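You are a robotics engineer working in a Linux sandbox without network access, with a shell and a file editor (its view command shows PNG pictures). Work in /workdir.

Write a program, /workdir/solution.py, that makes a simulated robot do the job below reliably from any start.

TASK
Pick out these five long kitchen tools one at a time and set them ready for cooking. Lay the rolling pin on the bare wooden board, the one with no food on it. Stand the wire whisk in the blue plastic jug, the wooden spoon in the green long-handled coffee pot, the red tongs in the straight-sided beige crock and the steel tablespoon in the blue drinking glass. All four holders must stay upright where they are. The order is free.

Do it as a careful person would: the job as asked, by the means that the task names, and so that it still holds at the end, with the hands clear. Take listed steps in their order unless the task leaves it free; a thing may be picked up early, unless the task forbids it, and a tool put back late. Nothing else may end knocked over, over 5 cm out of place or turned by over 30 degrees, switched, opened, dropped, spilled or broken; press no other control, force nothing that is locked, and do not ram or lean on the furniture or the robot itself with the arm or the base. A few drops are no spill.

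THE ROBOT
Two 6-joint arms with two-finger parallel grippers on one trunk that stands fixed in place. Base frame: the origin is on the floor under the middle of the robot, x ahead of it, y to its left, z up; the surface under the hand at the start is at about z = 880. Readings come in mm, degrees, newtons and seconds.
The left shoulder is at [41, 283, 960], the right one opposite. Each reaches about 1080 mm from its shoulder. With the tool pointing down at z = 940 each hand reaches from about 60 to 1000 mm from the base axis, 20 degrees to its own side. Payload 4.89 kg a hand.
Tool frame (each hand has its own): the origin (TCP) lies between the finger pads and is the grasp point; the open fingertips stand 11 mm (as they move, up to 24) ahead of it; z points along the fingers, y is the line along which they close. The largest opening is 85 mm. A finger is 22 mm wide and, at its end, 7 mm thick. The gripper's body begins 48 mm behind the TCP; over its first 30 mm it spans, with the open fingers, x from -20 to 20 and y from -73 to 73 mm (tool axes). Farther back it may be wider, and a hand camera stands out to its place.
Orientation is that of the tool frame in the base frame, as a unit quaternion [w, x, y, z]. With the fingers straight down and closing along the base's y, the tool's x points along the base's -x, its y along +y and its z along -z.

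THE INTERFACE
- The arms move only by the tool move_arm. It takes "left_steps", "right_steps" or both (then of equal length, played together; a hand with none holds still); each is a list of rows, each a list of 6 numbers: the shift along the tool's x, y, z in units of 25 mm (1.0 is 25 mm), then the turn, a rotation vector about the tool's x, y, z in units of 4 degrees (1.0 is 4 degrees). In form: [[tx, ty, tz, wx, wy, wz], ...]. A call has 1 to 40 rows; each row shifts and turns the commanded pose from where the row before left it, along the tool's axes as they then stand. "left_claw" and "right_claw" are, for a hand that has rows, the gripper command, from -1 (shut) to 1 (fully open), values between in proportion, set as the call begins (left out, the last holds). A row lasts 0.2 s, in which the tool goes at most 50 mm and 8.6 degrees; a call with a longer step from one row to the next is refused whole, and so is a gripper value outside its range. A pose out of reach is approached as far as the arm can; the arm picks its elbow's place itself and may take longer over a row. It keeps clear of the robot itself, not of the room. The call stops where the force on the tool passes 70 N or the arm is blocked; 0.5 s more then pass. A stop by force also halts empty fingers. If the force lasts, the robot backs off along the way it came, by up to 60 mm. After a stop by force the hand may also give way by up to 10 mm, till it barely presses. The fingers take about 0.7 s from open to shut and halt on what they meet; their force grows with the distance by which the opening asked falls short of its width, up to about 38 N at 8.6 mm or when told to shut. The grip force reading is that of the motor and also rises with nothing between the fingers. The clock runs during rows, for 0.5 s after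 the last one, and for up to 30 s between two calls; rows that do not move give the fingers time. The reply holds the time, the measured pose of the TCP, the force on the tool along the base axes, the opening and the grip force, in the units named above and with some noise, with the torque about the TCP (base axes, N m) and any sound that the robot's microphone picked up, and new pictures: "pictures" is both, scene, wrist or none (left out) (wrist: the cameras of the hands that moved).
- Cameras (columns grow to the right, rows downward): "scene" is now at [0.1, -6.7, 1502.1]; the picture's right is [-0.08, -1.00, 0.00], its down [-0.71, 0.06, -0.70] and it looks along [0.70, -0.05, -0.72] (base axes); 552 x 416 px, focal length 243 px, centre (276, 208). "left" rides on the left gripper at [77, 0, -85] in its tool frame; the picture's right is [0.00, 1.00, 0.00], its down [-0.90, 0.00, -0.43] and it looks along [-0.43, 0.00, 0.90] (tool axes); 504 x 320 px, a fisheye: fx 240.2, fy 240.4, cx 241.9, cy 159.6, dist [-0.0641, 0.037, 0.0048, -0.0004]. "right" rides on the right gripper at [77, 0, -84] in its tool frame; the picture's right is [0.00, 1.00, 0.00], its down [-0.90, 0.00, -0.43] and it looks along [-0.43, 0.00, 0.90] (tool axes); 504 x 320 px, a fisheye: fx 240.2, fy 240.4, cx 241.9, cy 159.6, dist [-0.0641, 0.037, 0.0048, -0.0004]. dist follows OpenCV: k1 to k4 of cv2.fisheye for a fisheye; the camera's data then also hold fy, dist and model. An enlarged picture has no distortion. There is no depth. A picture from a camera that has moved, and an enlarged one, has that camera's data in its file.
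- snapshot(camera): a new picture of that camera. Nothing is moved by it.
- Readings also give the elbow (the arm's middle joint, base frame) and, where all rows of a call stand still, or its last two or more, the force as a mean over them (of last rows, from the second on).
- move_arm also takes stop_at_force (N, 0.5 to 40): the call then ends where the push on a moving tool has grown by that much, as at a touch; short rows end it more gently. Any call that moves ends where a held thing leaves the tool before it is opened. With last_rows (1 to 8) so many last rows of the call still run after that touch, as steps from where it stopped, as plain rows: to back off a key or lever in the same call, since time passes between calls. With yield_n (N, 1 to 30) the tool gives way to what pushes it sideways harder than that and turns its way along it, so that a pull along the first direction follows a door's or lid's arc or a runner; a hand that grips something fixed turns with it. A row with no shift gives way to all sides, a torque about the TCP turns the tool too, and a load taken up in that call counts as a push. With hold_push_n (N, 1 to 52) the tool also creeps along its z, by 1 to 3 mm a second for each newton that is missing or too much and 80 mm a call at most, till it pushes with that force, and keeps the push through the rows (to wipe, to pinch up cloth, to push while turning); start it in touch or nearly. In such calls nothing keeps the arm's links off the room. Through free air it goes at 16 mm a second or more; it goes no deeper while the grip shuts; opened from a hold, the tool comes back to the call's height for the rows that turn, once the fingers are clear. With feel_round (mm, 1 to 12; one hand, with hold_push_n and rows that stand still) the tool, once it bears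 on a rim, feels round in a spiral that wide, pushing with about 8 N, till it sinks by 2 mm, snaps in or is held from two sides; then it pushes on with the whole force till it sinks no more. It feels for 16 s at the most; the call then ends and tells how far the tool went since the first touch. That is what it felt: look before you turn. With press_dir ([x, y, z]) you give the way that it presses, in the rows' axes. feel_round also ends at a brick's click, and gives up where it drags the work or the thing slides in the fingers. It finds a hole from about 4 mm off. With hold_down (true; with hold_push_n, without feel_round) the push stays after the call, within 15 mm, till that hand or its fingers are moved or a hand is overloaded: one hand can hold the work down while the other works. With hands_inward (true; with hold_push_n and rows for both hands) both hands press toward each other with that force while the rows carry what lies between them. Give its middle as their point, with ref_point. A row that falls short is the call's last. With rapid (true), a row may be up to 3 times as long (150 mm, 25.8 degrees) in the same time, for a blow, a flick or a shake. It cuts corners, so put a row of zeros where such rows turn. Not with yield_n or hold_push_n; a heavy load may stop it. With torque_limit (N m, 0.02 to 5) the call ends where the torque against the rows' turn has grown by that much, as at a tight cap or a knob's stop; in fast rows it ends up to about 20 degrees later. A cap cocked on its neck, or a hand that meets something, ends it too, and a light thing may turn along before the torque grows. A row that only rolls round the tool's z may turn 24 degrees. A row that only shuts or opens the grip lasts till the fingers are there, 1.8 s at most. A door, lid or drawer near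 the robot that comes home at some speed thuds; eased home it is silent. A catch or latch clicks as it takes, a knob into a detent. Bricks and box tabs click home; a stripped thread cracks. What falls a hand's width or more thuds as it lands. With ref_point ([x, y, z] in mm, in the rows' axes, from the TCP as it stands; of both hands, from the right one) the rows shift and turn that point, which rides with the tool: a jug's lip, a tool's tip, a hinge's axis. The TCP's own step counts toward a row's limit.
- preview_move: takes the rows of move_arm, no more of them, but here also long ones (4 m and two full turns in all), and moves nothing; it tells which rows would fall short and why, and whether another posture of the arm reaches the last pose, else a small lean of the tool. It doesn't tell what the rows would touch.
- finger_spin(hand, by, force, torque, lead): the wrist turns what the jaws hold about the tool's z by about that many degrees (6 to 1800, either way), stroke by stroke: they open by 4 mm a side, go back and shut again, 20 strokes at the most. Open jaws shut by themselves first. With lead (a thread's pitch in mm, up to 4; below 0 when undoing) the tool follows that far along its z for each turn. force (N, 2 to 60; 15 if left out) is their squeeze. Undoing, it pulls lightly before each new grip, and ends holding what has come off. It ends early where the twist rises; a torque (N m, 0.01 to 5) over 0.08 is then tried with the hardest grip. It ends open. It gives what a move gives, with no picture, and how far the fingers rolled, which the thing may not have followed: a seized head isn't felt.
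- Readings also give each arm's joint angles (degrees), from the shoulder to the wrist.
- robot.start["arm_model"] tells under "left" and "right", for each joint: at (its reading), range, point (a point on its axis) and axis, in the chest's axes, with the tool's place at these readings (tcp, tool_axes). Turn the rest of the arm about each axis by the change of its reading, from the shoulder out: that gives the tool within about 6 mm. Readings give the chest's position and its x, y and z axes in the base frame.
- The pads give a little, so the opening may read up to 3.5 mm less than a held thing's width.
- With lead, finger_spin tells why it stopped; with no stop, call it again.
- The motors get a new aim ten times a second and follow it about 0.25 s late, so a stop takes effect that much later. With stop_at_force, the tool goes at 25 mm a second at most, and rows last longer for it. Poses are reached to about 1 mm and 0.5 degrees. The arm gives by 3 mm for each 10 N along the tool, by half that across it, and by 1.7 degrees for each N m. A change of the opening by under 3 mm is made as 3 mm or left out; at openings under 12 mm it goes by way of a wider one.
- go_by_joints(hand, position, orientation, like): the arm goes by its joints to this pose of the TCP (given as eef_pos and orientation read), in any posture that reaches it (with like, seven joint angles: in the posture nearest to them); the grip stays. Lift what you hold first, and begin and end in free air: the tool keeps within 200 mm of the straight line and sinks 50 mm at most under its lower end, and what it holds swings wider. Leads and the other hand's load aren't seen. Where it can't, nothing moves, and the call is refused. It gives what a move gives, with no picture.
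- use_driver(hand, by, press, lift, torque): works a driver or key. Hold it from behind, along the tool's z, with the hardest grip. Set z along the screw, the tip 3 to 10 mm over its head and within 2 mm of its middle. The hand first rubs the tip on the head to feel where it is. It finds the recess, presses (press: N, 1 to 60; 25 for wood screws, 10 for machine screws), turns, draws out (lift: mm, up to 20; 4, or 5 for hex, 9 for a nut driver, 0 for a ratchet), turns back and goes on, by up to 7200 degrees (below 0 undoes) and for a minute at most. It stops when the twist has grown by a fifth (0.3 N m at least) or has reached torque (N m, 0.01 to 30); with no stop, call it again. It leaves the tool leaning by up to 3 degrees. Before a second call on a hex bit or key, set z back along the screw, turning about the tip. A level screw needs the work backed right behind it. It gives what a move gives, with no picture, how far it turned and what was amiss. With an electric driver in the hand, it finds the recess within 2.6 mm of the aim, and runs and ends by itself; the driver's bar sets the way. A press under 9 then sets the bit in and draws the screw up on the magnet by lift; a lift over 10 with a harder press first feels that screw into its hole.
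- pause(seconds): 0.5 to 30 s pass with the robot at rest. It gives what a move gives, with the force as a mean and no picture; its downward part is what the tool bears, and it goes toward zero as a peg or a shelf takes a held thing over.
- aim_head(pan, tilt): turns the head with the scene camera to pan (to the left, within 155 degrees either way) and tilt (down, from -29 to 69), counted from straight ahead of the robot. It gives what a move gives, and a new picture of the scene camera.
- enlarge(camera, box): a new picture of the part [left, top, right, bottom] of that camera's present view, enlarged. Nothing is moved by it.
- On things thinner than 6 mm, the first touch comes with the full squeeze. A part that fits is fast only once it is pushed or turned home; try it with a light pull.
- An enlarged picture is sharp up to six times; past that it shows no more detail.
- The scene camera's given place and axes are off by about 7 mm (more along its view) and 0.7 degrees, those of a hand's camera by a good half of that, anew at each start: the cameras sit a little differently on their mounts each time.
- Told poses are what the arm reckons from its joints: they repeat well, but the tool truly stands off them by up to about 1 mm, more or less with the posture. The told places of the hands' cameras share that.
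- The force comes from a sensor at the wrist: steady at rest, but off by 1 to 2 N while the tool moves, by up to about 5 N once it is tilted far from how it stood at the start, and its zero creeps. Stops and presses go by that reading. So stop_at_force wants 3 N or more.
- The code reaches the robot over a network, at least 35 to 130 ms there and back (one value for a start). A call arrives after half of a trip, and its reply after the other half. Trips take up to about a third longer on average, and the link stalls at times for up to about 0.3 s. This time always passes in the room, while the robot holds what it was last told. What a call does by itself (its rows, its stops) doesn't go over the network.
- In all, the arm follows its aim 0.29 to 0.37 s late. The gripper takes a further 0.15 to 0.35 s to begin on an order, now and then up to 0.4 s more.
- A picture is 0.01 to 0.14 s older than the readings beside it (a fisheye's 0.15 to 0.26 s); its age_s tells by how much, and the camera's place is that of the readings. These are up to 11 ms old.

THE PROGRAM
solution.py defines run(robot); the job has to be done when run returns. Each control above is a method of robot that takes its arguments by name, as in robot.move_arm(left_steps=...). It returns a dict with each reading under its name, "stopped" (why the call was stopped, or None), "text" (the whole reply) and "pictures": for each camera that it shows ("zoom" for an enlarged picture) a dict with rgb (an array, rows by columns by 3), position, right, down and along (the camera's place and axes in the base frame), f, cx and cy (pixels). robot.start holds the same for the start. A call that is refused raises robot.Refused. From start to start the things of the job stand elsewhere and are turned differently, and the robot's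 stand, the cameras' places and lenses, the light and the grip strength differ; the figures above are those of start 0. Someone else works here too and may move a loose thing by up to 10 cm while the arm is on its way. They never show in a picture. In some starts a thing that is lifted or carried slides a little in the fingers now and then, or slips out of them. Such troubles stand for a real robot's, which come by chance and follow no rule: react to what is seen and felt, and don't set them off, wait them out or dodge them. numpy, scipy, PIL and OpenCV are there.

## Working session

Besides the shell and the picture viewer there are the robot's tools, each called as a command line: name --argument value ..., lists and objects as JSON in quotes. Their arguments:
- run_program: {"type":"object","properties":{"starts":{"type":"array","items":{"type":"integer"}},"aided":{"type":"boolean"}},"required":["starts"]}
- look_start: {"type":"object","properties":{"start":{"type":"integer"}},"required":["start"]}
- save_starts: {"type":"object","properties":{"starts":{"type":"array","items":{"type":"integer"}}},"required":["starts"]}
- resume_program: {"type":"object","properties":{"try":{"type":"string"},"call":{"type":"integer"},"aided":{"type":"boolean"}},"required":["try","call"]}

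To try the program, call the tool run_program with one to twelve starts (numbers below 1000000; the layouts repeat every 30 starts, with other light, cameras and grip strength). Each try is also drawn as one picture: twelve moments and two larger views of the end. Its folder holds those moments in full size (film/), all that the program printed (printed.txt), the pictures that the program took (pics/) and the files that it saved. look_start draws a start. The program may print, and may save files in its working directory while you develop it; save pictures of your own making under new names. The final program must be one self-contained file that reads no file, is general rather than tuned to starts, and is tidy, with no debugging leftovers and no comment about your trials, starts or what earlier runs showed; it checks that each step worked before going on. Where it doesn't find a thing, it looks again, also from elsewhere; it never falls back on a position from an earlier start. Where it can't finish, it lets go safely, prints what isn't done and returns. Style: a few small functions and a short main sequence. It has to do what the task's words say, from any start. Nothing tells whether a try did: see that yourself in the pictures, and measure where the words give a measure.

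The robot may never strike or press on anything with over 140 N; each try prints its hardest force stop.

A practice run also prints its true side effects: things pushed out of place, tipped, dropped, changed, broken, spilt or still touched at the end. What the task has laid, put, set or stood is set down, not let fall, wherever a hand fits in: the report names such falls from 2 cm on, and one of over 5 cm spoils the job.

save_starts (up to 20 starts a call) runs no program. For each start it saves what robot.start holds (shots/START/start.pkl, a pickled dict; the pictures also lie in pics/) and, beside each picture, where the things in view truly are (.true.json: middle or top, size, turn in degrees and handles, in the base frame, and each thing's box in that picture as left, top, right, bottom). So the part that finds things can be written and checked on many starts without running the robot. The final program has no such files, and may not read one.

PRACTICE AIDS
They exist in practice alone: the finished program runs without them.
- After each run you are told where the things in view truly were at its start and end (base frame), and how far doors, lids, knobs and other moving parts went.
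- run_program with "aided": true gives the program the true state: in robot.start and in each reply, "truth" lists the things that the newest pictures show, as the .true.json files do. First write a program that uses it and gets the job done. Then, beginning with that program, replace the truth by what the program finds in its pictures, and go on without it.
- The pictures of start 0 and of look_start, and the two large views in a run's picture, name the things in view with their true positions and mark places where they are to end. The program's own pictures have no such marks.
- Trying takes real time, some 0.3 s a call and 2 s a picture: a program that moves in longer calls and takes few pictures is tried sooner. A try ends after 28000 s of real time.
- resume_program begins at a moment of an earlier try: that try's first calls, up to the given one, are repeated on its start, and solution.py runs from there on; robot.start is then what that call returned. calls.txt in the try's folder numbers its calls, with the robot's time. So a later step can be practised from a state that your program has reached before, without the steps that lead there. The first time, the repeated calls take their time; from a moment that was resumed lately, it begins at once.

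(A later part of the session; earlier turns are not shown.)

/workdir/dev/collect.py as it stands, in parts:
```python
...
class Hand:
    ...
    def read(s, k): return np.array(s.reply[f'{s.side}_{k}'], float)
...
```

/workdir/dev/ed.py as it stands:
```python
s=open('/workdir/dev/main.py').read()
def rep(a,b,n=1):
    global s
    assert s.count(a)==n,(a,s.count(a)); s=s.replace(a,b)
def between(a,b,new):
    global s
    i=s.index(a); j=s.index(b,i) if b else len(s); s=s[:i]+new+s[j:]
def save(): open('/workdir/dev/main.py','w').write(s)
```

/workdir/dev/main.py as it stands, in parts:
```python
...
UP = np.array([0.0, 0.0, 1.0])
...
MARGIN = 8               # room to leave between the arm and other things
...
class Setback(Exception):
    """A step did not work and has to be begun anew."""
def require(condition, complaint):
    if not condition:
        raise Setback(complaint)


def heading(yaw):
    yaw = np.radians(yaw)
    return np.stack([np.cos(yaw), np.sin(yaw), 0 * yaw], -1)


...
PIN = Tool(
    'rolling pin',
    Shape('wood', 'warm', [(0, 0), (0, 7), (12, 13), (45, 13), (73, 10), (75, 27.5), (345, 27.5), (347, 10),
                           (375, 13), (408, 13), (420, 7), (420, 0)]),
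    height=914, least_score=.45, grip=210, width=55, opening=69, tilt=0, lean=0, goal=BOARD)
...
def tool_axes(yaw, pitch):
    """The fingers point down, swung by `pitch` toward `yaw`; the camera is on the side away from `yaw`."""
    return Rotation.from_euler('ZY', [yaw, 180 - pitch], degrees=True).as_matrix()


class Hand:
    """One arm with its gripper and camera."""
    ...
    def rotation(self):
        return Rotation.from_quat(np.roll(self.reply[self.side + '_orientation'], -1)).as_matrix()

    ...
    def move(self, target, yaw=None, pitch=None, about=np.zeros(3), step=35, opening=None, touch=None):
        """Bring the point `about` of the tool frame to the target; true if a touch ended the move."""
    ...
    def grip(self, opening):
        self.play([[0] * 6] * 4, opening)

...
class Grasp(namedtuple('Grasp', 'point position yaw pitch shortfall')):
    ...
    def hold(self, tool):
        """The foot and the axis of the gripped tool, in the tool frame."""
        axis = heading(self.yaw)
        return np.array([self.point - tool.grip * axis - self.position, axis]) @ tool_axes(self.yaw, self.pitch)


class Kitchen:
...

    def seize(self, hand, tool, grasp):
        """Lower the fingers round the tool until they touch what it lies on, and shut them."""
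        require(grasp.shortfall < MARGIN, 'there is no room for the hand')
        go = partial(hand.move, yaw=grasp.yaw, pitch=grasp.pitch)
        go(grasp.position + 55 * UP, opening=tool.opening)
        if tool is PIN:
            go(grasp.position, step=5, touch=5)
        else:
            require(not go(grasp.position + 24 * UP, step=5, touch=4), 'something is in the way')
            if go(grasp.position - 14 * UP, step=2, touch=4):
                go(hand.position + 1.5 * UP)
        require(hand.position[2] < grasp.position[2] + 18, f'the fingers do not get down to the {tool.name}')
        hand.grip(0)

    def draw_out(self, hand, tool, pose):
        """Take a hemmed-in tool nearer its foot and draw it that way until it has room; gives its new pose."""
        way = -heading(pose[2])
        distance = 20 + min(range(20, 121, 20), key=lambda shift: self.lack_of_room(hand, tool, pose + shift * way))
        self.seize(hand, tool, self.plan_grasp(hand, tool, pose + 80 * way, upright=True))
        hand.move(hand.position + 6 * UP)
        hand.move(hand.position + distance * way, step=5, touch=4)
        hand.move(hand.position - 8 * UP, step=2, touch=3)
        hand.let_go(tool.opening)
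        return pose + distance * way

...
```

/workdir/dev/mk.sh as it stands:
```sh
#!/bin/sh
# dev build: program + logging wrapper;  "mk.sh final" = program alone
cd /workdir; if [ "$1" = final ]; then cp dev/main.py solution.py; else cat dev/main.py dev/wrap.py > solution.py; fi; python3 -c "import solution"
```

```bash
cd /workdir; ls; ls tries 2>/dev/null | tail -20; d=$(ls -d */021_start11006 2>/dev/null || find . -name '021_start11006' -maxdepth 3); echo $d; ls $d; sed -n 66,76p $d/calls.txt; sed -n 192,202p $d/calls.txt; cat $d/dev.txt | head -120
```

```text
dev
pics
runs
shots
solution.py
start0
view
runs/021_start11006
calls.txt
dev.txt
film
film.png
log.pkl
pics
printed.txt
solution.py
66 118.8 s move_arm
67 121.0 s move_arm
68 121.1 s enlarge
69 123.0 s move_arm
70 125.3 s move_arm
71 126.6 s move_arm
72 128.0 s move_arm
73 130.2 s move_arm
74 132.3 s move_arm
75 134.1 s move_arm
76 135.8 s move_arm
192 377.3 s move_arm
193 379.4 s move_arm
194 379.6 s enlarge
195 381.7 s move_arm
196 383.9 s move_arm
197 385.3 s move_arm
198 386.7 s move_arm
199 388.6 s move_arm
200 390.8 s move_arm
201 392.6 s move_arm
202 394.3 s move_arm
  79.8 #14 survey left 8 fit_holder blue jug 0.69 [ 3.  -0.3]
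  79.8 #14 survey left 10 fit_holder blue jug 0.68 [ 4.6 -1.8]
  79.8 #14 survey left 8 fit_holder green pot 0.41 [ 1.2 -2.4]
  79.8 #14 survey left 10 fit_holder green pot 0.32 [ 3.4 -0.4]
  79.8 #14 survey left 10 fit_holder beige crock 0.26 [129.5 825.4]
  79.8 #14 survey right 12 fit_holder beige crock 0.60 [-0.1  4.6]
  79.8 #14 survey right 14 fit_holder beige crock 0.60 [-0.5  2.2]
  79.8 #14 survey left 8 fit_holder blue glass 0.64 [ 7.8 -2.3]
  79.8 #14 survey right 12 fit_holder blue glass 0.61 [0.1 5.2]
  79.8 #14 survey left 8 fit_lying tablespoon 0.56 [ 70.8 116.7 -20. ]
  79.8 #14 survey left 10 fit_lying tablespoon 0.51 [317.6 895.8  68.3]
  79.8 #14 survey right 12 fit_lying tablespoon 0.88 [0.4 4.2 0.8]
  79.8 #14 survey right 14 fit_lying tablespoon 0.87 [-0.1  2.  -0.4]
  90.0 #17 hover right 17 fit_lying tablespoon 0.82 [-3.7  1.2 -0.1]
  90.0 #17 DRAW OUT tablespoon [ 617.3 -254.3   20.9] 26.53
  90.0 #17 seize tablespoon [ 599.6 -261.1  899. ] 20.94 0 0.00
  98.8 #20 stop stopped in row 13 (right hand): the force on the tool changed by as much as was asked; the commanded pose now 
 102.1 #22 grip right 0 7.20 [ 599.8 -261.2  904.9] [21.   0.1]
 109.1 #25 stop stopped in row 6 (right hand): the force on the tool changed by as much as was asked; the commanded pose now l
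 111.1 #26 grip right 30 30.00 [ 543.8 -282.6  905.2] [21.  -0.2]
 116.8 #29 drawn to [ 561.3 -275.7   20.9]
 121.0 #32 hover right 32 fit_lying tablespoon 0.81 [-3.5  0.9  0.2]
 121.0 #32 seize tablespoon [ 623.2 -250.6  898.1] 21.21 -20 0.00
 125.3 #34 stop stopped in row 8 (right hand): the force on the tool changed by as much as was asked; the commanded pose now l
 130.2 #37 grip right 45.00 44.80 [ 623.4 -251.4  926.8] [ 21.5 -20.2]
 152.6 #50 survey left 44 fit_holder blue jug 0.67 [ 3.3 -0.6]
 152.6 #50 survey left 46 fit_holder blue jug 0.68 [ 5.2 -1.7]
 152.6 #50 survey left 44 fit_holder green pot 0.46 [ 1.6 -1.7]
 152.6 #50 survey left 46 fit_holder green pot 0.28 [5.2 1.1]
 152.6 #50 survey left 44 fit_holder beige crock 0.37 [ 6.2 -0.5]
 152.6 #50 survey right 48 fit_holder beige crock 0.58 [-0.1  4.6]
 152.6 #50 survey right 50 fit_holder beige crock 0.61 [1.4 2.4]
 152.6 #50 survey left 44 fit_holder blue glass 0.62 [ 7.6 -1.1]
 152.6 #50 survey left 46 fit_holder blue glass 0.46 [ 9.6 -1.9]
 152.6 #50 survey right 48 fit_holder blue glass 0.59 [2.2 5.2]
 152.6 #50 survey right 50 fit_holder blue glass 0.47 [0.3 4.6]
 152.6 #50 survey left 44 fit_lying tablespoon 0.58 [133.7 117.7 -19.7]
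 152.6 #50 survey left 46 fit_lying tablespoon 0.47 [ 144.5  423.4 -173.9]
 152.6 #50 survey right 48 fit_lying tablespoon 0.84 [-0.2  2.6  1. ]
 152.6 #50 survey right 50 fit_lying tablespoon 0.87 [-0.6  1.2 -0.1]
 161.8 #53 hover right 53 fit_lying tablespoon 0.81 [-3.8  0.6  0.1]
 161.8 #53 seize tablespoon [ 623.6 -251.   897.9] 21.05 -22 0.00
 168.3 #56 stop stopped in row 6 (right hand): the force on the tool changed by as much as was asked; the commanded pose now l
 174.8 #60 grip right 45.00 44.10 [ 624.  -251.8  917.5] [ 21.3 -22.1]
 196.2 #73 survey left 67 fit_holder blue jug 0.71 [3.6 0.3]
 196.2 #73 survey left 69 fit_holder blue jug 0.45 [ 4.6 -1.3]
 196.2 #73 survey left 67 fit_holder green pot 0.34 [ 1.1 -1.5]
 196.2 #73 survey left 69 fit_holder beige crock 0.26 [148.7 835.2]
 196.2 #73 survey right 71 fit_holder beige crock 0.62 [-0.1  4.1]
 196.2 #73 survey right 73 fit_holder beige crock 0.62 [-1.2  1.1]
 196.2 #73 survey left 67 fit_holder blue glass 0.62 [ 8.7 -1.2]
 196.2 #73 survey right 71 fit_holder blue glass 0.59 [0.9 4.6]
 196.2 #73 survey left 67 fit_lying tablespoon 0.56 [199.8 266.2 -18.6]
 196.2 #73 survey left 69 fit_lying tablespoon 0.50 [377.  893.1  67.5]
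 196.2 #73 survey right 71 fit_lying tablespoon 0.87 [-0.7  2.7  0.5]
 196.2 #73 survey right 73 fit_lying tablespoon 0.84 [-1.9  0.6 -0.3]
 206.1 #76 hover right 76 fit_lying tablespoon 0.82 [-3.8  1.   0.2]
 206.1 #76 seize tablespoon [ 622.9 -250.7  898.1] 21.19 -20 0.00
 213.5 #79 stop stopped in row 11 (right hand): the force on the tool changed by as much as was asked; the commanded pose now 
 217.1 #81 grip right 0 10.60 [ 623.1 -251.   907.1] [ 21.1 -19.7]
 232.7 #87 grip left 85 85.10 [ 599.4  220.6 1299.6] [-37.1  39. ]
 237.8 #92 held 92 tablespoon 0.62 foot change [-2.8  0.  -6.5] true mark (along, off, side) [93.3  0.3 -0.9]
 237.8 #92 aim left 92 fit_holder blue glass 0.59 [ 5.1 -3.6]
 249.6 #95 stop stopped in row 18 (right hand): the force on the tool changed by as much as was asked; the commanded pose now 
 249.6 #96 stand left 96 fit_holder blue glass 0.49 [ 4.7 -4. ]
 251.8 #97 grip right 30 29.60 [ 910.4   -7.3 1039.7] [17.7 58.9]
 257.5 #101 stand left 101 fit_standing tablespoon 0.64 [ 20.4 -10.8 -17.4  29.9  36. ]
 278.8 #113 survey left 107 fit_holder blue jug 0.69 [ 3.3 -0.4]
 278.8 #113 survey left 109 fit_holder blue jug 0.66 [ 4.9 -0.8]
 278.8 #113 survey left 107 fit_holder green pot 0.41 [ 2.2 -1.3]
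 278.8 #113 survey left 109 fit_holder green pot 0.32 [3.2 1.2]
 278.8 #113 survey left 109 fit_holder beige crock 0.26 [130.9 826.3]
 278.8 #113 survey right 111 fit_holder beige crock 0.59 [-0.5  4.5]
 278.8 #113 survey right 113 fit_holder beige crock 0.60 [-0.1  1.8]
 278.8 #113 survey left 107 fit_lying tongs 0.57 [-5.3 -0.8 -1.3]
 278.8 #113 survey right 111 fit_lying tongs 0.54 [ 4.6 -2.9 -0.1]
 292.4 #116 hover right 116 fit_lying tongs 0.57 [ 8.3  0.2 -0.3]
 292.4 #116 seize tongs [ 564.1 -116.7  915.4] 182.75 -34 0.00
 300.9 #119 stop stopped in row 16 (right hand): the force on the tool changed by as much as was asked; the commanded pose now 
 304.4 #121 grip right 0 4.20 [ 564.5 -116.8  915.8] [182.8 -34. ]
 324.9 #127 grip left 85 85.10 [ 528.3   30.2 1299.7] [-54.2  39.1]
 330.0 #132 held 132 tongs 0.44 foot change [ 5.7  0.  -9.4] true mark (along, off, side) [107.3  -1.2 -17.3]
 330.0 #132 aim left 132 fit_holder beige crock 0.51 [ 2.8 -3.7]
 332.0 #134 held 134 tongs 0.39 foot change [  5.8   0.  -12.2] true mark (along, off, side) [106.2  -0.2 -16.7]
 332.0 #134 aim left 134 fit_holder beige crock 0.51 [ 2.8 -3.7]
 341.8 #137 stop stopped in row 9 (right hand): the force on the tool changed by as much as was asked; the commanded pose now l
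 341.8 #138 stand left 138 fit_holder beige crock 0.39 [ 4.  -3.8]
 344.0 #139 grip right 24 23.90 [ 776.5 -284.9 1072.1] [ 0.3 47.9]
 349.7 #143 stand left 143 fit_standing tongs 0.60 [ 12.1 -18.7 -14.6  19.5  76.3]
 370.4 #155 survey left 149 fit_holder blue jug 0.68 [ 3.  -0.8]
 370.4 #155 survey left 151 fit_holder blue jug 0.64 [ 4.5 -1.4]
 370.4 #155 survey left 149 fit_holder green pot 0.40 [ 1.3 -2.2]
 370.4 #155 survey left 151 fit_holder green pot 0.31 [3.  1.8]
 370.4 #155 survey left 149 fit_lying bare board 0.35 [558.9  57.1 -76.7]
 370.4 #155 survey left 151 fit_lying bare board 0.26 [1224.5 -125.8  -75.9]
 370.4 #155 survey right 155 fit_lying bare board 0.90 [3.7 0.  0.5]
 370.4 #155 survey left 149 fit_lying rolling pin 0.81 [-7.5  2.2  0.5]
 370.4 #155 survey left 151 fit_lying rolling pin 0.28 [-235.4 -428.7  -88.5]
 370.4 #155 survey right 153 fit_lying rolling pin 0.84 [-3.9 -3.8  0.1]
 379.4 #158 hover right 158 fit_lying rolling pin 0.76 [-1.5 -1.5  0.2]
 379.4 #158 seize rolling pin [564.4  -1.4 909. ] 3.18 0 0.00
 383.9 #160 stop stopped in row 8 (right hand): the force on the tool changed by as much as was asked; the commanded pose now l
 388.6 #163 grip right 84.20 84.40 [564.6  -1.7 936.4] [ 3.2 -0.1]
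 411.7 #176 survey left 170 fit_holder blue jug 0.66 [ 2.9 -1. ]
 411.7 #176 survey left 172 fit_holder blue jug 0.68 [ 4.4 -2. ]
 411.7 #176 survey left 170 fit_holder green pot 0.44 [ 0.6 -2.5]
 411.7 #176 survey left 172 fit_holder green pot 0.32 [4.4 1.7]
 411.7 #176 survey left 170 fit_lying bare board 0.33 [561.3  57.  -76.1]
 411.7 #176 survey left 172 fit_lying bare board 0.26 [1229.2 -123.6  -74.2]
 411.7 #176 survey right 174 fit_lying bare board 0.28 [568.1  63.6 -74.5]
 411.7 #176 survey right 176 fit_lying bare board 0.63 [10.3 -0.6  0.4]
 411.7 #176 survey left 170 fit_lying rolling pin 0.83 [-7.3  2.7  0.5]
 411.7 #176 survey left 172 fit_lying rolling pin 0.26 [-237.5 -419.8  -88.3]
 411.7 #176 survey right 174 fit_lying rolling pin 0.85 [-4.  -3.   0.2]
 420.6 #179 hover right 179 fit_lying rolling pin 0.76 [-1.8 -0.8  0.3]
 420.6 #179 seize rolling pin [564.8  -1.1 909. ] 3.30 0 0.00
 425.1 #181 stop stopped in row 8 (right hand): the force on the tool changed by as much as was asked; the commanded pose now l
 430.0 #184 grip right 84.20 84.40 [565.   -1.4 936. ] [3.6 0. ]
 451.9 #197 survey left 191 fit_holder blue jug 0.72 [ 3.6 -0.7]
 451.9 #197 survey left 193 fit_holder blue jug 0.42 [ 4.5 -1.2]
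```

```bash
cd /workdir; cp dev/main.py dev/main_v6.py; cat > dev/exp.py <<'EOF'

def run(robot):
    a, b = robot.snapshot(camera='left'), robot.snapshot(camera='right')
    class P:
        Refused = robot.Refused; start = {**b, 'pictures': {**a['pictures'], **b['pictures']}}
        move_arm = staticmethod(robot.move_arm); enlarge = staticmethod(robot.enlarge)
    h = Hand(P, 'right', -1)
    def show(tag):
        r = h.reply; print(tag, h.position, h.width, 'F', np.round(np.array(r['right_ft_force']) @ h.rotation, 1), 'M', np.round(np.array(r['right_moment']) @ h.rotation, 3), r['stopped'] and r['stopped'][:30])
    show('start'); p0 = h.position; y = h.rotation[:, 1]
    for off in (0, 6, -6, 12, -12):
        h.move(p0 + off * y); show(f'above {off}')
        h.move(p0 + off * y - 55 * UP, step=5, touch=5); show('  down')
        if off == 0: print(h.reply['text']); robot.snapshot(camera='right')
        h.grip(h.width); show('  rest')
        h.move(p0 + off * y)
EOF
cat dev/main.py dev/exp.py > solution.py; python3 -c "import solution"
```

```text
(no output)
```

resume_program --try "021_start11006" --call 195 --aided true

```text
start 11006: the program crashed; ended at 382 s after 2 calls; force stops 0; side effects: none; picture: runs/022_start11006/film.png
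truly, at the start (base frame, mm): rolling pin middle [565.0, -30.0, 915.0], turned 180.0 degrees; bread board middle [529.0, -618.0, 886.0], turned 78.0 degrees; tablespoon middle [534.0, -275.0, 883.0], turned 90.0 degrees; tumbler top [894.0, -7.0, 890.0], turned -159.0 degrees; tongs middle [604.0, -116.0, 905.0], turned 177.0 degrees; laban crock top [750.0, -280.0, 886.0], turned 90.0 degrees; whisk middle [600.0, 45.0, 911.0], turned 180.0 degrees; jug top [640.0, 270.0, 884.0], turned 90.0 degrees; wooden spoon middle [600.0, -99.0, 892.0], turned -179.0 degrees; rakweh top [490.0, 270.0, 884.0], turned 90.0 degrees; coffee pot middle [490.0, 339.0, 955.0], turned 90.0 degrees; measuring jug middle [640.0, 295.0, 945.0], turned 90.0 degrees; yoghurt crock middle [750.0, -280.0, 933.0], turned 90.0 degrees; orange half middle [723.0, -425.0, 915.0], turned 90.0 degrees; lemon half middle [723.0, -520.0, 911.0], turned 90.0 degrees; orange half middle [817.0, -425.0, 915.0], turned 90.0 degrees
truly, at the end (base frame, mm): rolling pin middle [563.0, -3.0, 915.0], turned -177.0 degrees; bread board middle [529.0, -618.0, 886.0], turned 78.0 degrees; tablespoon middle [921.0, -4.0, 977.0], turned 107.0 degrees; tumbler top [894.0, -7.0, 890.0], turned -159.0 degrees; tongs middle [783.0, -291.0, 1031.0], turned -33.0 degrees; laban crock top [750.0, -281.0, 886.0], turned 91.0 degrees; whisk middle [598.0, 53.0, 911.0], turned 180.0 degrees; jug top [640.0, 270.0, 884.0], turned 90.0 degrees; wooden spoon middle [598.0, -90.0, 892.0], turned -179.0 degrees; rakweh top [490.0, 270.0, 884.0], turned 90.0 degrees; round baking tray middle [598.0, -22.0, 894.0], turned 90.0 degrees; measuring jug middle [640.0, 295.0, 945.0], turned 90.0 degrees; coffee pot middle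 [490.0, 339.0, 955.0], turned 90.0 degrees; dough ball middle [770.0, 225.0, 909.0], turned 90.0 degrees; coffee bean beaker middle [870.0, 99.0, 923.0], turned -90.0 degrees; drinking glass middle [893.0, -7.0, 933.0], turned -159.0 degrees
truly, parts that move: coffee mill crank turns from 0 (shut) to 360 (open) degrees: 0 at the start, 0 to 0 on the way, 0 at the end; nutcracker crank turns from 0 (shut) to 1080 (open) degrees: 0 at the start, 0 to 0 on the way, 0 at the end; nutcracker ram slides from 0 (shut) to 31 (open) mm: 0 at the start, 0 to 0 on the way, 0 at the end; dough press lever turns from 0 (shut) to 85 (open) degrees: -0 at the start, -0 to -0 on the way, -0 at the end; citrus press ram slides from 0 (shut) to 75 (open) mm: -0 at the start, -0 to -0 on the way, -0 at the end
Traceback (most recent call last):
  File "solution.py", line 781, in run
    h = Hand(P, 'right', -1)
  File "solution.py", line 333, in __init__
    self.camera_axes = np.array([self.lens[k] for k in ('right', 'down', 'along')]) @ self.rotation
                                                                                      ^^^^^^^^^^^^^
  File "solution.py", line 344, in rotation
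    return Rotation.from_quat(np.roll(self.reply[self.side + '_orientation'], -1)).as_matrix()
                                      ~~~~~~~~~~^^^^^^^^^^^^^^^^^^^^^^^^^^^^
KeyError: 'right_orientation'
```

```bash
cd /workdir; sed -i "s/start = {\*\*b, 'pictures'/start = {**robot.start, **b, 'pictures'/" dev/exp.py; cat dev/main.py dev/exp.py > solution.py; python3 -c "import solution"
```

```text
(no output)
```

resume_program --try "021_start11006" --call 195

```text
start 11006: the program ran to its end; ended at 415 s after 23 calls; force stops 0; side effects: none; picture: runs/023_start11006/film.png
truly, at the start (base frame, mm): rolling pin middle [565.0, -30.0, 915.0], turned 180.0 degrees; bread board middle [529.0, -618.0, 886.0], turned 78.0 degrees; tablespoon middle [534.0, -275.0, 883.0], turned 90.0 degrees; tumbler top [894.0, -7.0, 890.0], turned -159.0 degrees; tongs middle [604.0, -116.0, 905.0], turned 177.0 degrees; laban crock top [750.0, -280.0, 886.0], turned 90.0 degrees; whisk middle [600.0, 45.0, 911.0], turned 180.0 degrees; jug top [640.0, 270.0, 884.0], turned 90.0 degrees; wooden spoon middle [600.0, -99.0, 892.0], turned -179.0 degrees; rakweh top [490.0, 270.0, 884.0], turned 90.0 degrees; coffee pot middle [490.0, 339.0, 955.0], turned 90.0 degrees; measuring jug middle [640.0, 295.0, 945.0], turned 90.0 degrees; yoghurt crock middle [750.0, -280.0, 933.0], turned 90.0 degrees; orange half middle [723.0, -425.0, 915.0], turned 90.0 degrees; lemon half middle [723.0, -520.0, 911.0], turned 90.0 degrees; orange half middle [817.0, -425.0, 915.0], turned 90.0 degrees
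truly, at the end (base frame, mm): rolling pin middle [562.0, 2.0, 915.0], turned -176.0 degrees; bread board middle [529.0, -618.0, 886.0], turned 78.0 degrees; tablespoon middle [921.0, -4.0, 977.0], turned 107.0 degrees; tumbler top [894.0, -7.0, 890.0], turned -159.0 degrees; tongs middle [783.0, -291.0, 1031.0], turned -33.0 degrees; laban crock top [750.0, -281.0, 886.0], turned 91.0 degrees; whisk middle [598.0, 57.0, 911.0], turned 178.0 degrees; jug top [640.0, 270.0, 884.0], turned 90.0 degrees; wooden spoon middle [598.0, -90.0, 892.0], turned -179.0 degrees; rakweh top [490.0, 270.0, 884.0], turned 90.0 degrees; round baking tray middle [598.0, -22.0, 894.0], turned 90.0 degrees; measuring jug middle [640.0, 295.0, 945.0], turned 90.0 degrees; coffee pot middle [490.0, 339.0, 955.0], turned 90.0 degrees; dough ball middle [770.0, 225.0, 909.0], turned 90.0 degrees; yoghurt crock middle [750.0, -281.0, 933.0], turned 91.0 degrees; coffee bean beaker middle [870.0, 99.0, 923.0], turned -90.0 degrees
start [564.6  -1.6 965.1] 69.2 F [ 0.1 -0.4 -0.4] M [-0.05  -0.003  0.01 ] None
above 0 [564.6  -1.5 965. ] 69.2 F [ 0.1 -0.5 -0.2] M [-0.059 -0.023  0.01 ] None
  down [564.3  -1.6 936.4] 69.2 F [-0.5 -0.  -0.5] M [0.016 0.071 0.03 ] stopped in row 8 (right hand):
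time: 385.5
left_eef_pos: [428.9, 480.1, 1371.1]
left_orientation: [0.141, 0.0, 0.99, 0.003]
left_ft_force: [-0.4, -0.1, -0.4]
left_moment: [0.03, -0.08, 0.01]
left_grip_width: 85.1
left_grip_force: 0.0
left_joint angles: [-36.9, -19.9, 0.0, 75.6, 69.0, 80.7, -35.8]
left_elbow: [-52.1, 328.2, 1360.0]
right_eef_pos: [564.3, -1.6, 936.4]
right_orientation: [0.003, -0.028, 1.0, 0.002]
right_ft_force: [0.5, 0.0, 0.5]
right_moment: [-0.02, 0.07, -0.03]
right_grip_width: 69.2
right_grip_force: 0.0
right_joint angles: [27.8, 25.7, 0.0, 89.2, 115.3, 89.9, 24.6]
right_elbow: [220.0, -328.2, 1343.1]
right joints allow a turn about the tool's z of: [150.0, -200.0]
chest position: [-0.1, -0.1, 960.1]
chest axes: [[1.0, 0.0, 0.0], [0.0, 1.0, 0.0], [0.0, 0.0, 1.0]]
head pan, tilt: [-12.8, 49.6]
stopped in row 8 (right hand): the force on the tool changed by as much as was asked; the commanded pose now lies on the row's line, as far along as the tool got
  rest [564.4  -1.6 936.7] 69.2 F [-0.3  0.1 -0.5] M [0.028 0.041 0.04 ] None
above 6 [564.1   4.2 965.4] 69.2 F [ 0.  -0.3 -0.3] M [-0.039 -0.022  0.03 ] None
  down [564.4   4.4 938.7] 69.2 F [ 0.3 -0.3 -0.7] M [-0.028 -0.042  0.02 ] stopped in row 8 (right hand):
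  rest [564.3   4.4 939. ] 69.2 F [ 0.3 -0.2 -0.8] M [-0.027 -0.052  0.02 ] None
above -6 [565.2  -7.5 965.6] 69.2 F [-0.8 -0.6 -0.1] M [-0.087  0.115  0.02 ] None
  down [565.8  -7.2 910.3] 69.2 F [-0.1 -0.  -0.9] M [0.029 0.022 0.01 ] None
  rest [565.8  -7.2 910.3] 69.2 F [ 0.1  0.2 -0.8] M [ 0.051 -0.017  0.02 ] None
above 12 [563.6  10.6 964.9] 69.2 F [ 0.  -0.4 -0.1] M [-0.049 -0.013  0.03 ] None
  down [564.1  10.2 946. ] 69.2 F [-0.1 -0.2 -0.2] M [-0.031  0.018  0.03 ] stopped in row 6 (right hand):
  rest [564.1  10.1 946.2] 69.2 F [ 0.  -0.3 -0.2] M [-0.04   0.008  0.04 ] None
above -12 [565.5 -13.1 964.8] 69.2 F [-0.4 -0.3 -0.4] M [-0.044  0.078  0.02 ] None
  down [565.5 -12.5 952.6] 69.5 F [-0.3  0.5 -2. ] M [-0.041  0.017  0.03 ] stopped in row 5 (right hand):
  rest [565.3 -13.6 952.6] 69.2 F [-0.5 -0.2 -0.6] M [-0.024  0.069  0.03 ] None
```

```bash
cd /workdir; cat > /tmp/e.py <<'EOF'
exec(open('/workdir/dev/ed.py').read())
between("    def seize(self", "    def draw_out(", '''    def seize(self, hand, tool, grasp):
        """Lower the fingers round the tool and shut them; step aside where one lands on something else."""
        require(grasp.shortfall < MARGIN, 'there is no room for the hand')
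        go = partial(hand.move, yaw=grasp.yaw, pitch=grasp.pitch)
        aside = .4 * (tool.opening - tool.width) * heading(grasp.yaw + 90)
        for position in grasp.position + np.outer((0, -1, 1), aside):
            go(position + 55 * UP, opening=tool.opening)
            if tool is PIN:
                go(position, step=5, touch=5)
            elif not go(position + 24 * UP, step=5, touch=4) and go(position - 14 * UP, step=2, touch=4):
                go(hand.position + 1.5 * UP)
            if hand.position[2] < position[2] + 18:
                return hand.grip(0)
            go(position + 55 * UP, step=10)
        raise Setback(f'the fingers do not get down to the {tool.name}')

''')
rep('''        return np.array([self.point - tool.grip * axis - self.position, axis]) @ tool_axes(self.yaw, self.pitch)
''','''        foot = self.point - tool.grip * axis - self.position
        return np.array([foot, axis]) @ tool_axes(self.yaw, self.pitch) * (1, 0, 1)
''')
save()
EOF
python3 /tmp/e.py; sh dev/mk.sh; awk 'length>120' dev/main.py
```

```text
(no output)
```

resume_program --try "020_start11006" --call 34 --aided true

```text
start 11006: the program ran to its end; ended at 532 s after 222 calls; force stops 0; side effects: none; picture: runs/024_start11006/film.png
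truly, at the start (base frame, mm): rolling pin middle [565.0, -30.0, 915.0], turned 180.0 degrees; bread board middle [529.0, -618.0, 886.0], turned 78.0 degrees; tablespoon middle [534.0, -275.0, 883.0], turned 90.0 degrees; tumbler top [894.0, -7.0, 890.0], turned -159.0 degrees; tongs middle [604.0, -116.0, 905.0], turned 177.0 degrees; laban crock top [750.0, -280.0, 886.0], turned 90.0 degrees; whisk middle [600.0, 45.0, 911.0], turned 180.0 degrees; jug top [640.0, 270.0, 884.0], turned 90.0 degrees; wooden spoon middle [600.0, -99.0, 892.0], turned -179.0 degrees; rakweh top [490.0, 270.0, 884.0], turned 90.0 degrees; coffee pot middle [490.0, 339.0, 955.0], turned 90.0 degrees; measuring jug middle [640.0, 295.0, 945.0], turned 90.0 degrees; yoghurt crock middle [750.0, -280.0, 933.0], turned 90.0 degrees; orange half middle [723.0, -425.0, 915.0], turned 90.0 degrees; lemon half middle [723.0, -520.0, 911.0], turned 90.0 degrees; orange half middle [817.0, -425.0, 915.0], turned 90.0 degrees
truly, at the end (base frame, mm): rolling pin middle [529.0, -616.0, 920.0], turned 78.0 degrees; bread board middle [529.0, -618.0, 886.0], turned 78.0 degrees; tablespoon middle [913.0, -5.0, 969.0], turned 104.0 degrees; tumbler top [894.0, -7.0, 890.0], turned -159.0 degrees; tongs middle [782.0, -290.0, 1032.0], turned -34.0 degrees; laban crock top [750.0, -280.0, 886.0], turned 90.0 degrees; whisk middle [674.0, 267.0, 1007.0], turned 178.0 degrees; jug top [639.0, 269.0, 884.0], turned 91.0 degrees; wooden spoon middle [536.0, 269.0, 1006.0], turned 0.0 degrees; rakweh top [490.0, 270.0, 884.0], turned 90.0 degrees
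truly, parts that move: coffee mill crank turns from 0 (shut) to 360 (open) degrees: 0 at the start, 0 to 0 on the way, 0 at the end; nutcracker crank turns from 0 (shut) to 1080 (open) degrees: 0 at the start, 0 to 0 on the way, 0 at the end; nutcracker ram slides from 0 (shut) to 31 (open) mm: 0 at the start, 0 to 0 on the way, 0 at the end; dough press lever turns from 0 (shut) to 85 (open) degrees: -0 at the start, -0 to -0 on the way, -0 at the end; citrus press ram slides from 0 (shut) to 75 (open) mm: -0 at the start, -0 to -0 on the way, -0 at the end; top table linen drawer slides from 0 (shut) to 580 (open) mm: 0 at the start, 0 to 0 on the way, 0 at the end
  90.3 #17 DRAW OUT tablespoon [ 617.8 -254.    20.7] 28.24
 116.9 #29 drawn to [ 561.7 -275.2   20.7]
All five tools are in their places.
```

```bash
cd /workdir; grep -v survey runs/024_start11006/dev.txt | cut -c1-130 | head -50; cat dev/nudge.py
```

```text
  90.3 #17 hover right 17 fit_lying tablespoon 0.82 [-3.1  1.3 -0.3]
  90.3 #17 DRAW OUT tablespoon [ 617.8 -254.    20.7] 28.24
  90.3 #17 seize tablespoon [ 600.1 -260.7  899. ] 20.69 0 0.00
  98.9 #20 stop stopped in row 12 (right hand): the force on the tool changed by as much as was asked; the commanded pose now 
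 102.2 #22 grip right 0 7.20 [ 600.6 -260.6  904.9] [20.6  0. ]
 109.2 #25 stop stopped in row 7 (right hand): the force on the tool changed by as much as was asked; the commanded pose now l
 111.2 #26 grip right 30 30.40 [ 544.4 -282.6  905. ] [20.6  0.1]
 116.9 #29 drawn to [ 561.7 -275.2   20.7]
 121.0 #32 hover right 32 fit_lying tablespoon 0.82 [-3.8  1.3 -0.3]
 121.0 #32 seize tablespoon [ 623.1 -251.9  898.1] 20.68 -20 0.00
 125.4 #34 stop stopped in row 8 (right hand): the force on the tool changed by as much as was asked; the commanded pose now l
 133.7 #38 stop stopped in row 10 (right hand): the force on the tool changed by as much as was asked; the commanded pose now 
 137.3 #40 grip right 0 10.60 [ 625.7 -259.7  907.7] [ 20.6 -19.9]
 152.7 #46 grip left 85 85.10 [ 599.   220.5 1299.4] [-37.2  39.2]
 157.8 #51 held 51 tablespoon 0.60 foot change [-2.6  0.  -0.4] true mark (along, off, side) [94.8  2.7  2. ]
 157.8 #51 aim left 51 fit_holder blue glass 0.56 [ 4.7 -4.3]
 170.0 #54 stop stopped in row 20 (right hand): the force on the tool changed by as much as was asked; the commanded pose now 
 170.0 #55 stand left 55 fit_holder blue glass 0.45 [ 4.8 -4.2]
 172.5 #56 grip right 30 30.00 [ 905.2   -9.  1040. ] [17.5 58.8]
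 178.2 #60 stand left 60 fit_standing tablespoon 0.80 [ 23.3 -24.5 -15.   24.2  29.5]
 212.5 #75 hover right 75 fit_lying tongs 0.57 [-0.3  0.9  0.1]
 212.5 #75 seize tongs [ 574.8 -124.1  915.4] 183.09 -34 0.00
 221.1 #78 stop stopped in row 16 (right hand): the force on the tool changed by as much as was asked; the commanded pose now 
 224.6 #80 grip right 0 4.20 [ 574.9 -123.9  915.9] [183.1 -34. ]
 245.1 #86 grip left 85 85.10 [ 527.3   32.8 1299.4] [-53.8  39.2]
 250.2 #91 held 91 tongs 0.39 foot change [  2.2   0.  -13.4] true mark (along, off, side) [111.3  -0.4 -16.7]
 250.2 #91 aim left 91 fit_holder beige crock 0.51 [ 3.5 -4.2]
 252.2 #93 held 93 tongs 0.44 foot change [  2.9   0.  -15.2] true mark (along, off, side) [111.   -1.3 -17.2]
 252.2 #93 aim left 93 fit_holder beige crock 0.48 [ 3.3 -4.4]
 262.9 #96 stop stopped in row 14 (right hand): the force on the tool changed by as much as was asked; the commanded pose now 
 262.9 #97 stand left 97 fit_holder beige crock 0.36 [ 3.3 -3.1]
 265.1 #98 grip right 24 23.90 [ 774.5 -283.3 1063.7] [ 0.2 48.9]
 270.9 #102 stand left 102 fit_standing tongs 0.60 [  9.7 -17.7 -15.2  18.7  -6.3]
 301.1 #117 hover right 117 fit_lying rolling pin 0.79 [ 0.8 -0.7  0.1]
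 301.1 #117 seize rolling pin [564.2 -29.3 909. ] 0.07 0 0.00
 309.1 #120 grip right 0 54.70 [564.3 -28.7 908.6] [0.1 0.1]
 327.2 #126 grip left 85 85.10 [ 500.   -30.3 1299.9] [-86.8  42.7]
 329.4 #129 lay left 129 fit_lying bare board 0.71 [-5.9 -2.1  0.3]
 337.6 #131 stop stopped in row 28 (right hand): the force on the tool changed by as much as was asked; the commanded pose now 
 339.6 #132 grip right 69 69.50 [ 529.9 -614.9  912.9] [-101.4    0.5]
 345.3 #136 lay left 136 fit_lying rolling pin 0.57 [-19.2  -4.6   1. ]
 378.3 #151 hover left 151 fit_lying whisk 0.68 [-10.7   1.6   0.3]
 378.3 #151 seize whisk [661.3  47.  916. ] 0.29 -30 0.00
 387.6 #154 stop stopped in row 19 (left hand): the force on the tool changed by as much as was asked; the commanded pose now l
 391.1 #156 grip left 0 20.10 [661.2  47.4 910.4] [  0.6 -30.3]
 406.7 #162 grip right 85 85.10 [ 500.4  -35.5 1300.1] [64.8 38.5]
 411.7 #167 held 167 whisk 0.36 foot change [-1.3  0.  -3.9] true mark (along, off, side) [227.9  -5.7   0.7]
 411.7 #167 aim right 167 fit_holder blue jug 0.80 [-1.7  1.3]
 424.9 #170 stop stopped in row 20 (left hand): the force on the tool changed by as much as was asked; the commanded pose now l
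 424.9 #171 stand right 171 fit_holder blue jug 0.73 [-1.6  1.5]
import sys; sys.path.insert(0,'/workdir/dev')
from lib import *
for name,hn in (('tablespoon','tumbler'),('tongs','laban crock'),('whisk','jug'),('wooden spoon','rakweh')):
    print('==',name)
    for run in sorted(glob.glob('runs/*')):
        if int(run[5:8])<int(sys.argv[1]) or not os.path.exists(run+'/log.pkl'): continue
        L=data(run); a=[l for l in L if l['kind']=='aim' and l['name']==name]; s=[l for l in L if l['kind']=='stand' and l['name']==name and l['bg']]
        if not a or len(s)<2 or hn not in a[-1]['all']: continue
        P=lambda l:np.r_[l['all'][hn]['top'],l['all'][hn]['yaw'],l['all'][hn].get('tilt',0)]
        d1,d2=P(s[-2])-P(a[-1]),P(s[-1])-P(a[-1]); side=a[-1]['fits'][0]['args'][0]; ft,ax=a[-1]['fits'][0]['q']; h=hand_of(s[-2],side)
        ax=h.rotation@ax
        if abs(d1).max()>1 or abs(d2).max()>1: print(run[14:],'lowered',d1.astype(int),'released',d2.astype(int),'lean %.0f'%np.degrees(np.arccos(ax[2])),'foot',(h.position+h.rotation@ft-P(a[-1])[:3]).round(0))
```

View /workdir/runs/024_start11006/film.png

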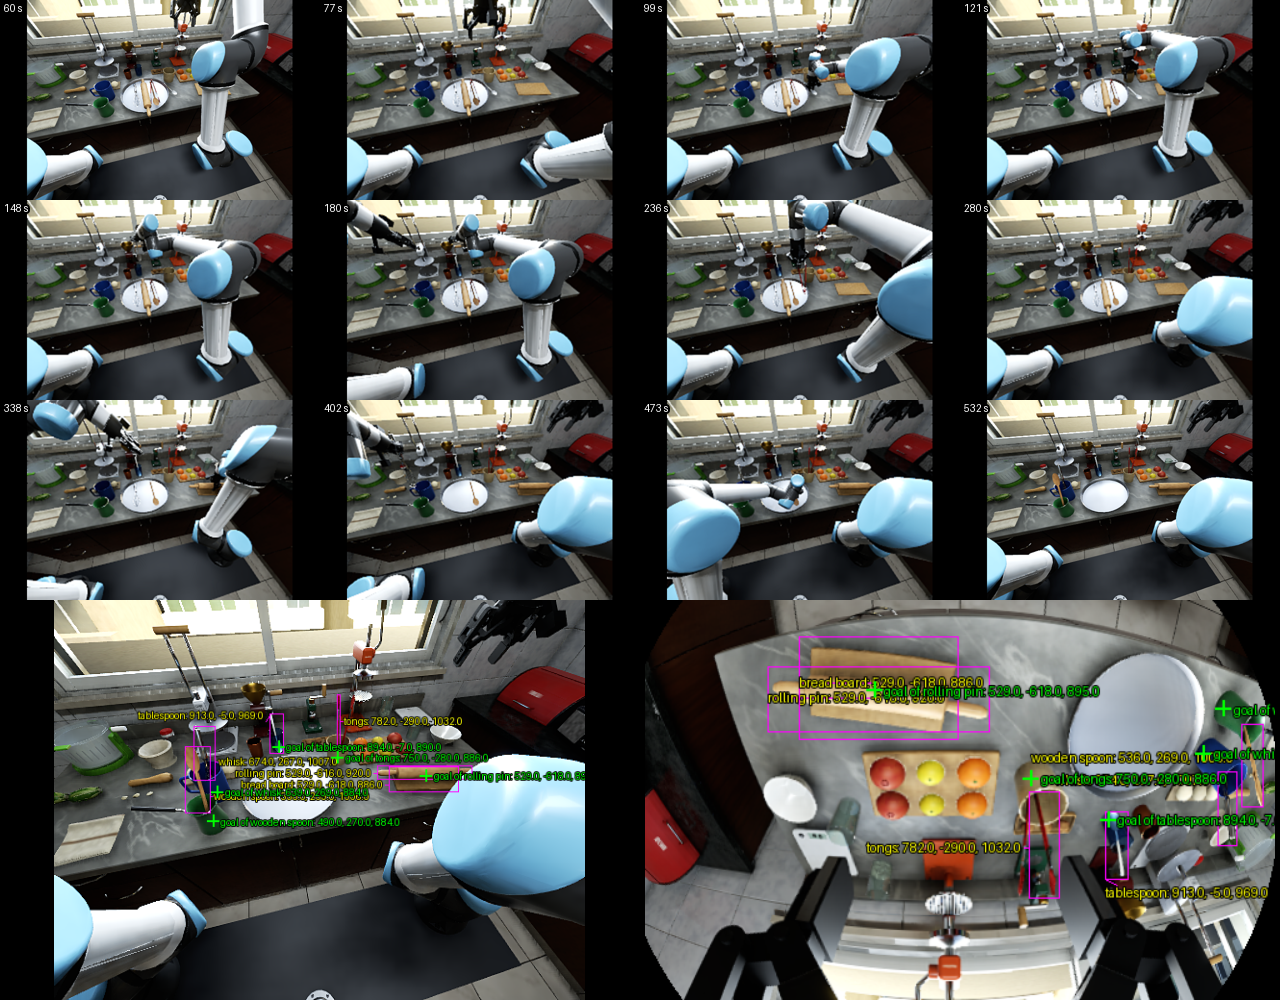

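```bash
cd /workdir; cp dev/main.py dev/main_v7.py; sh dev/mk.sh final
python3 -c "print([s%30 for s in (20010,21001,22023,23016,24007,25029,26021,27012,28003,29025,30016,31007)])"
```

```text
[0, 1, 3, 6, 7, 9, 11, 12, 13, 15, 16, 17]
```

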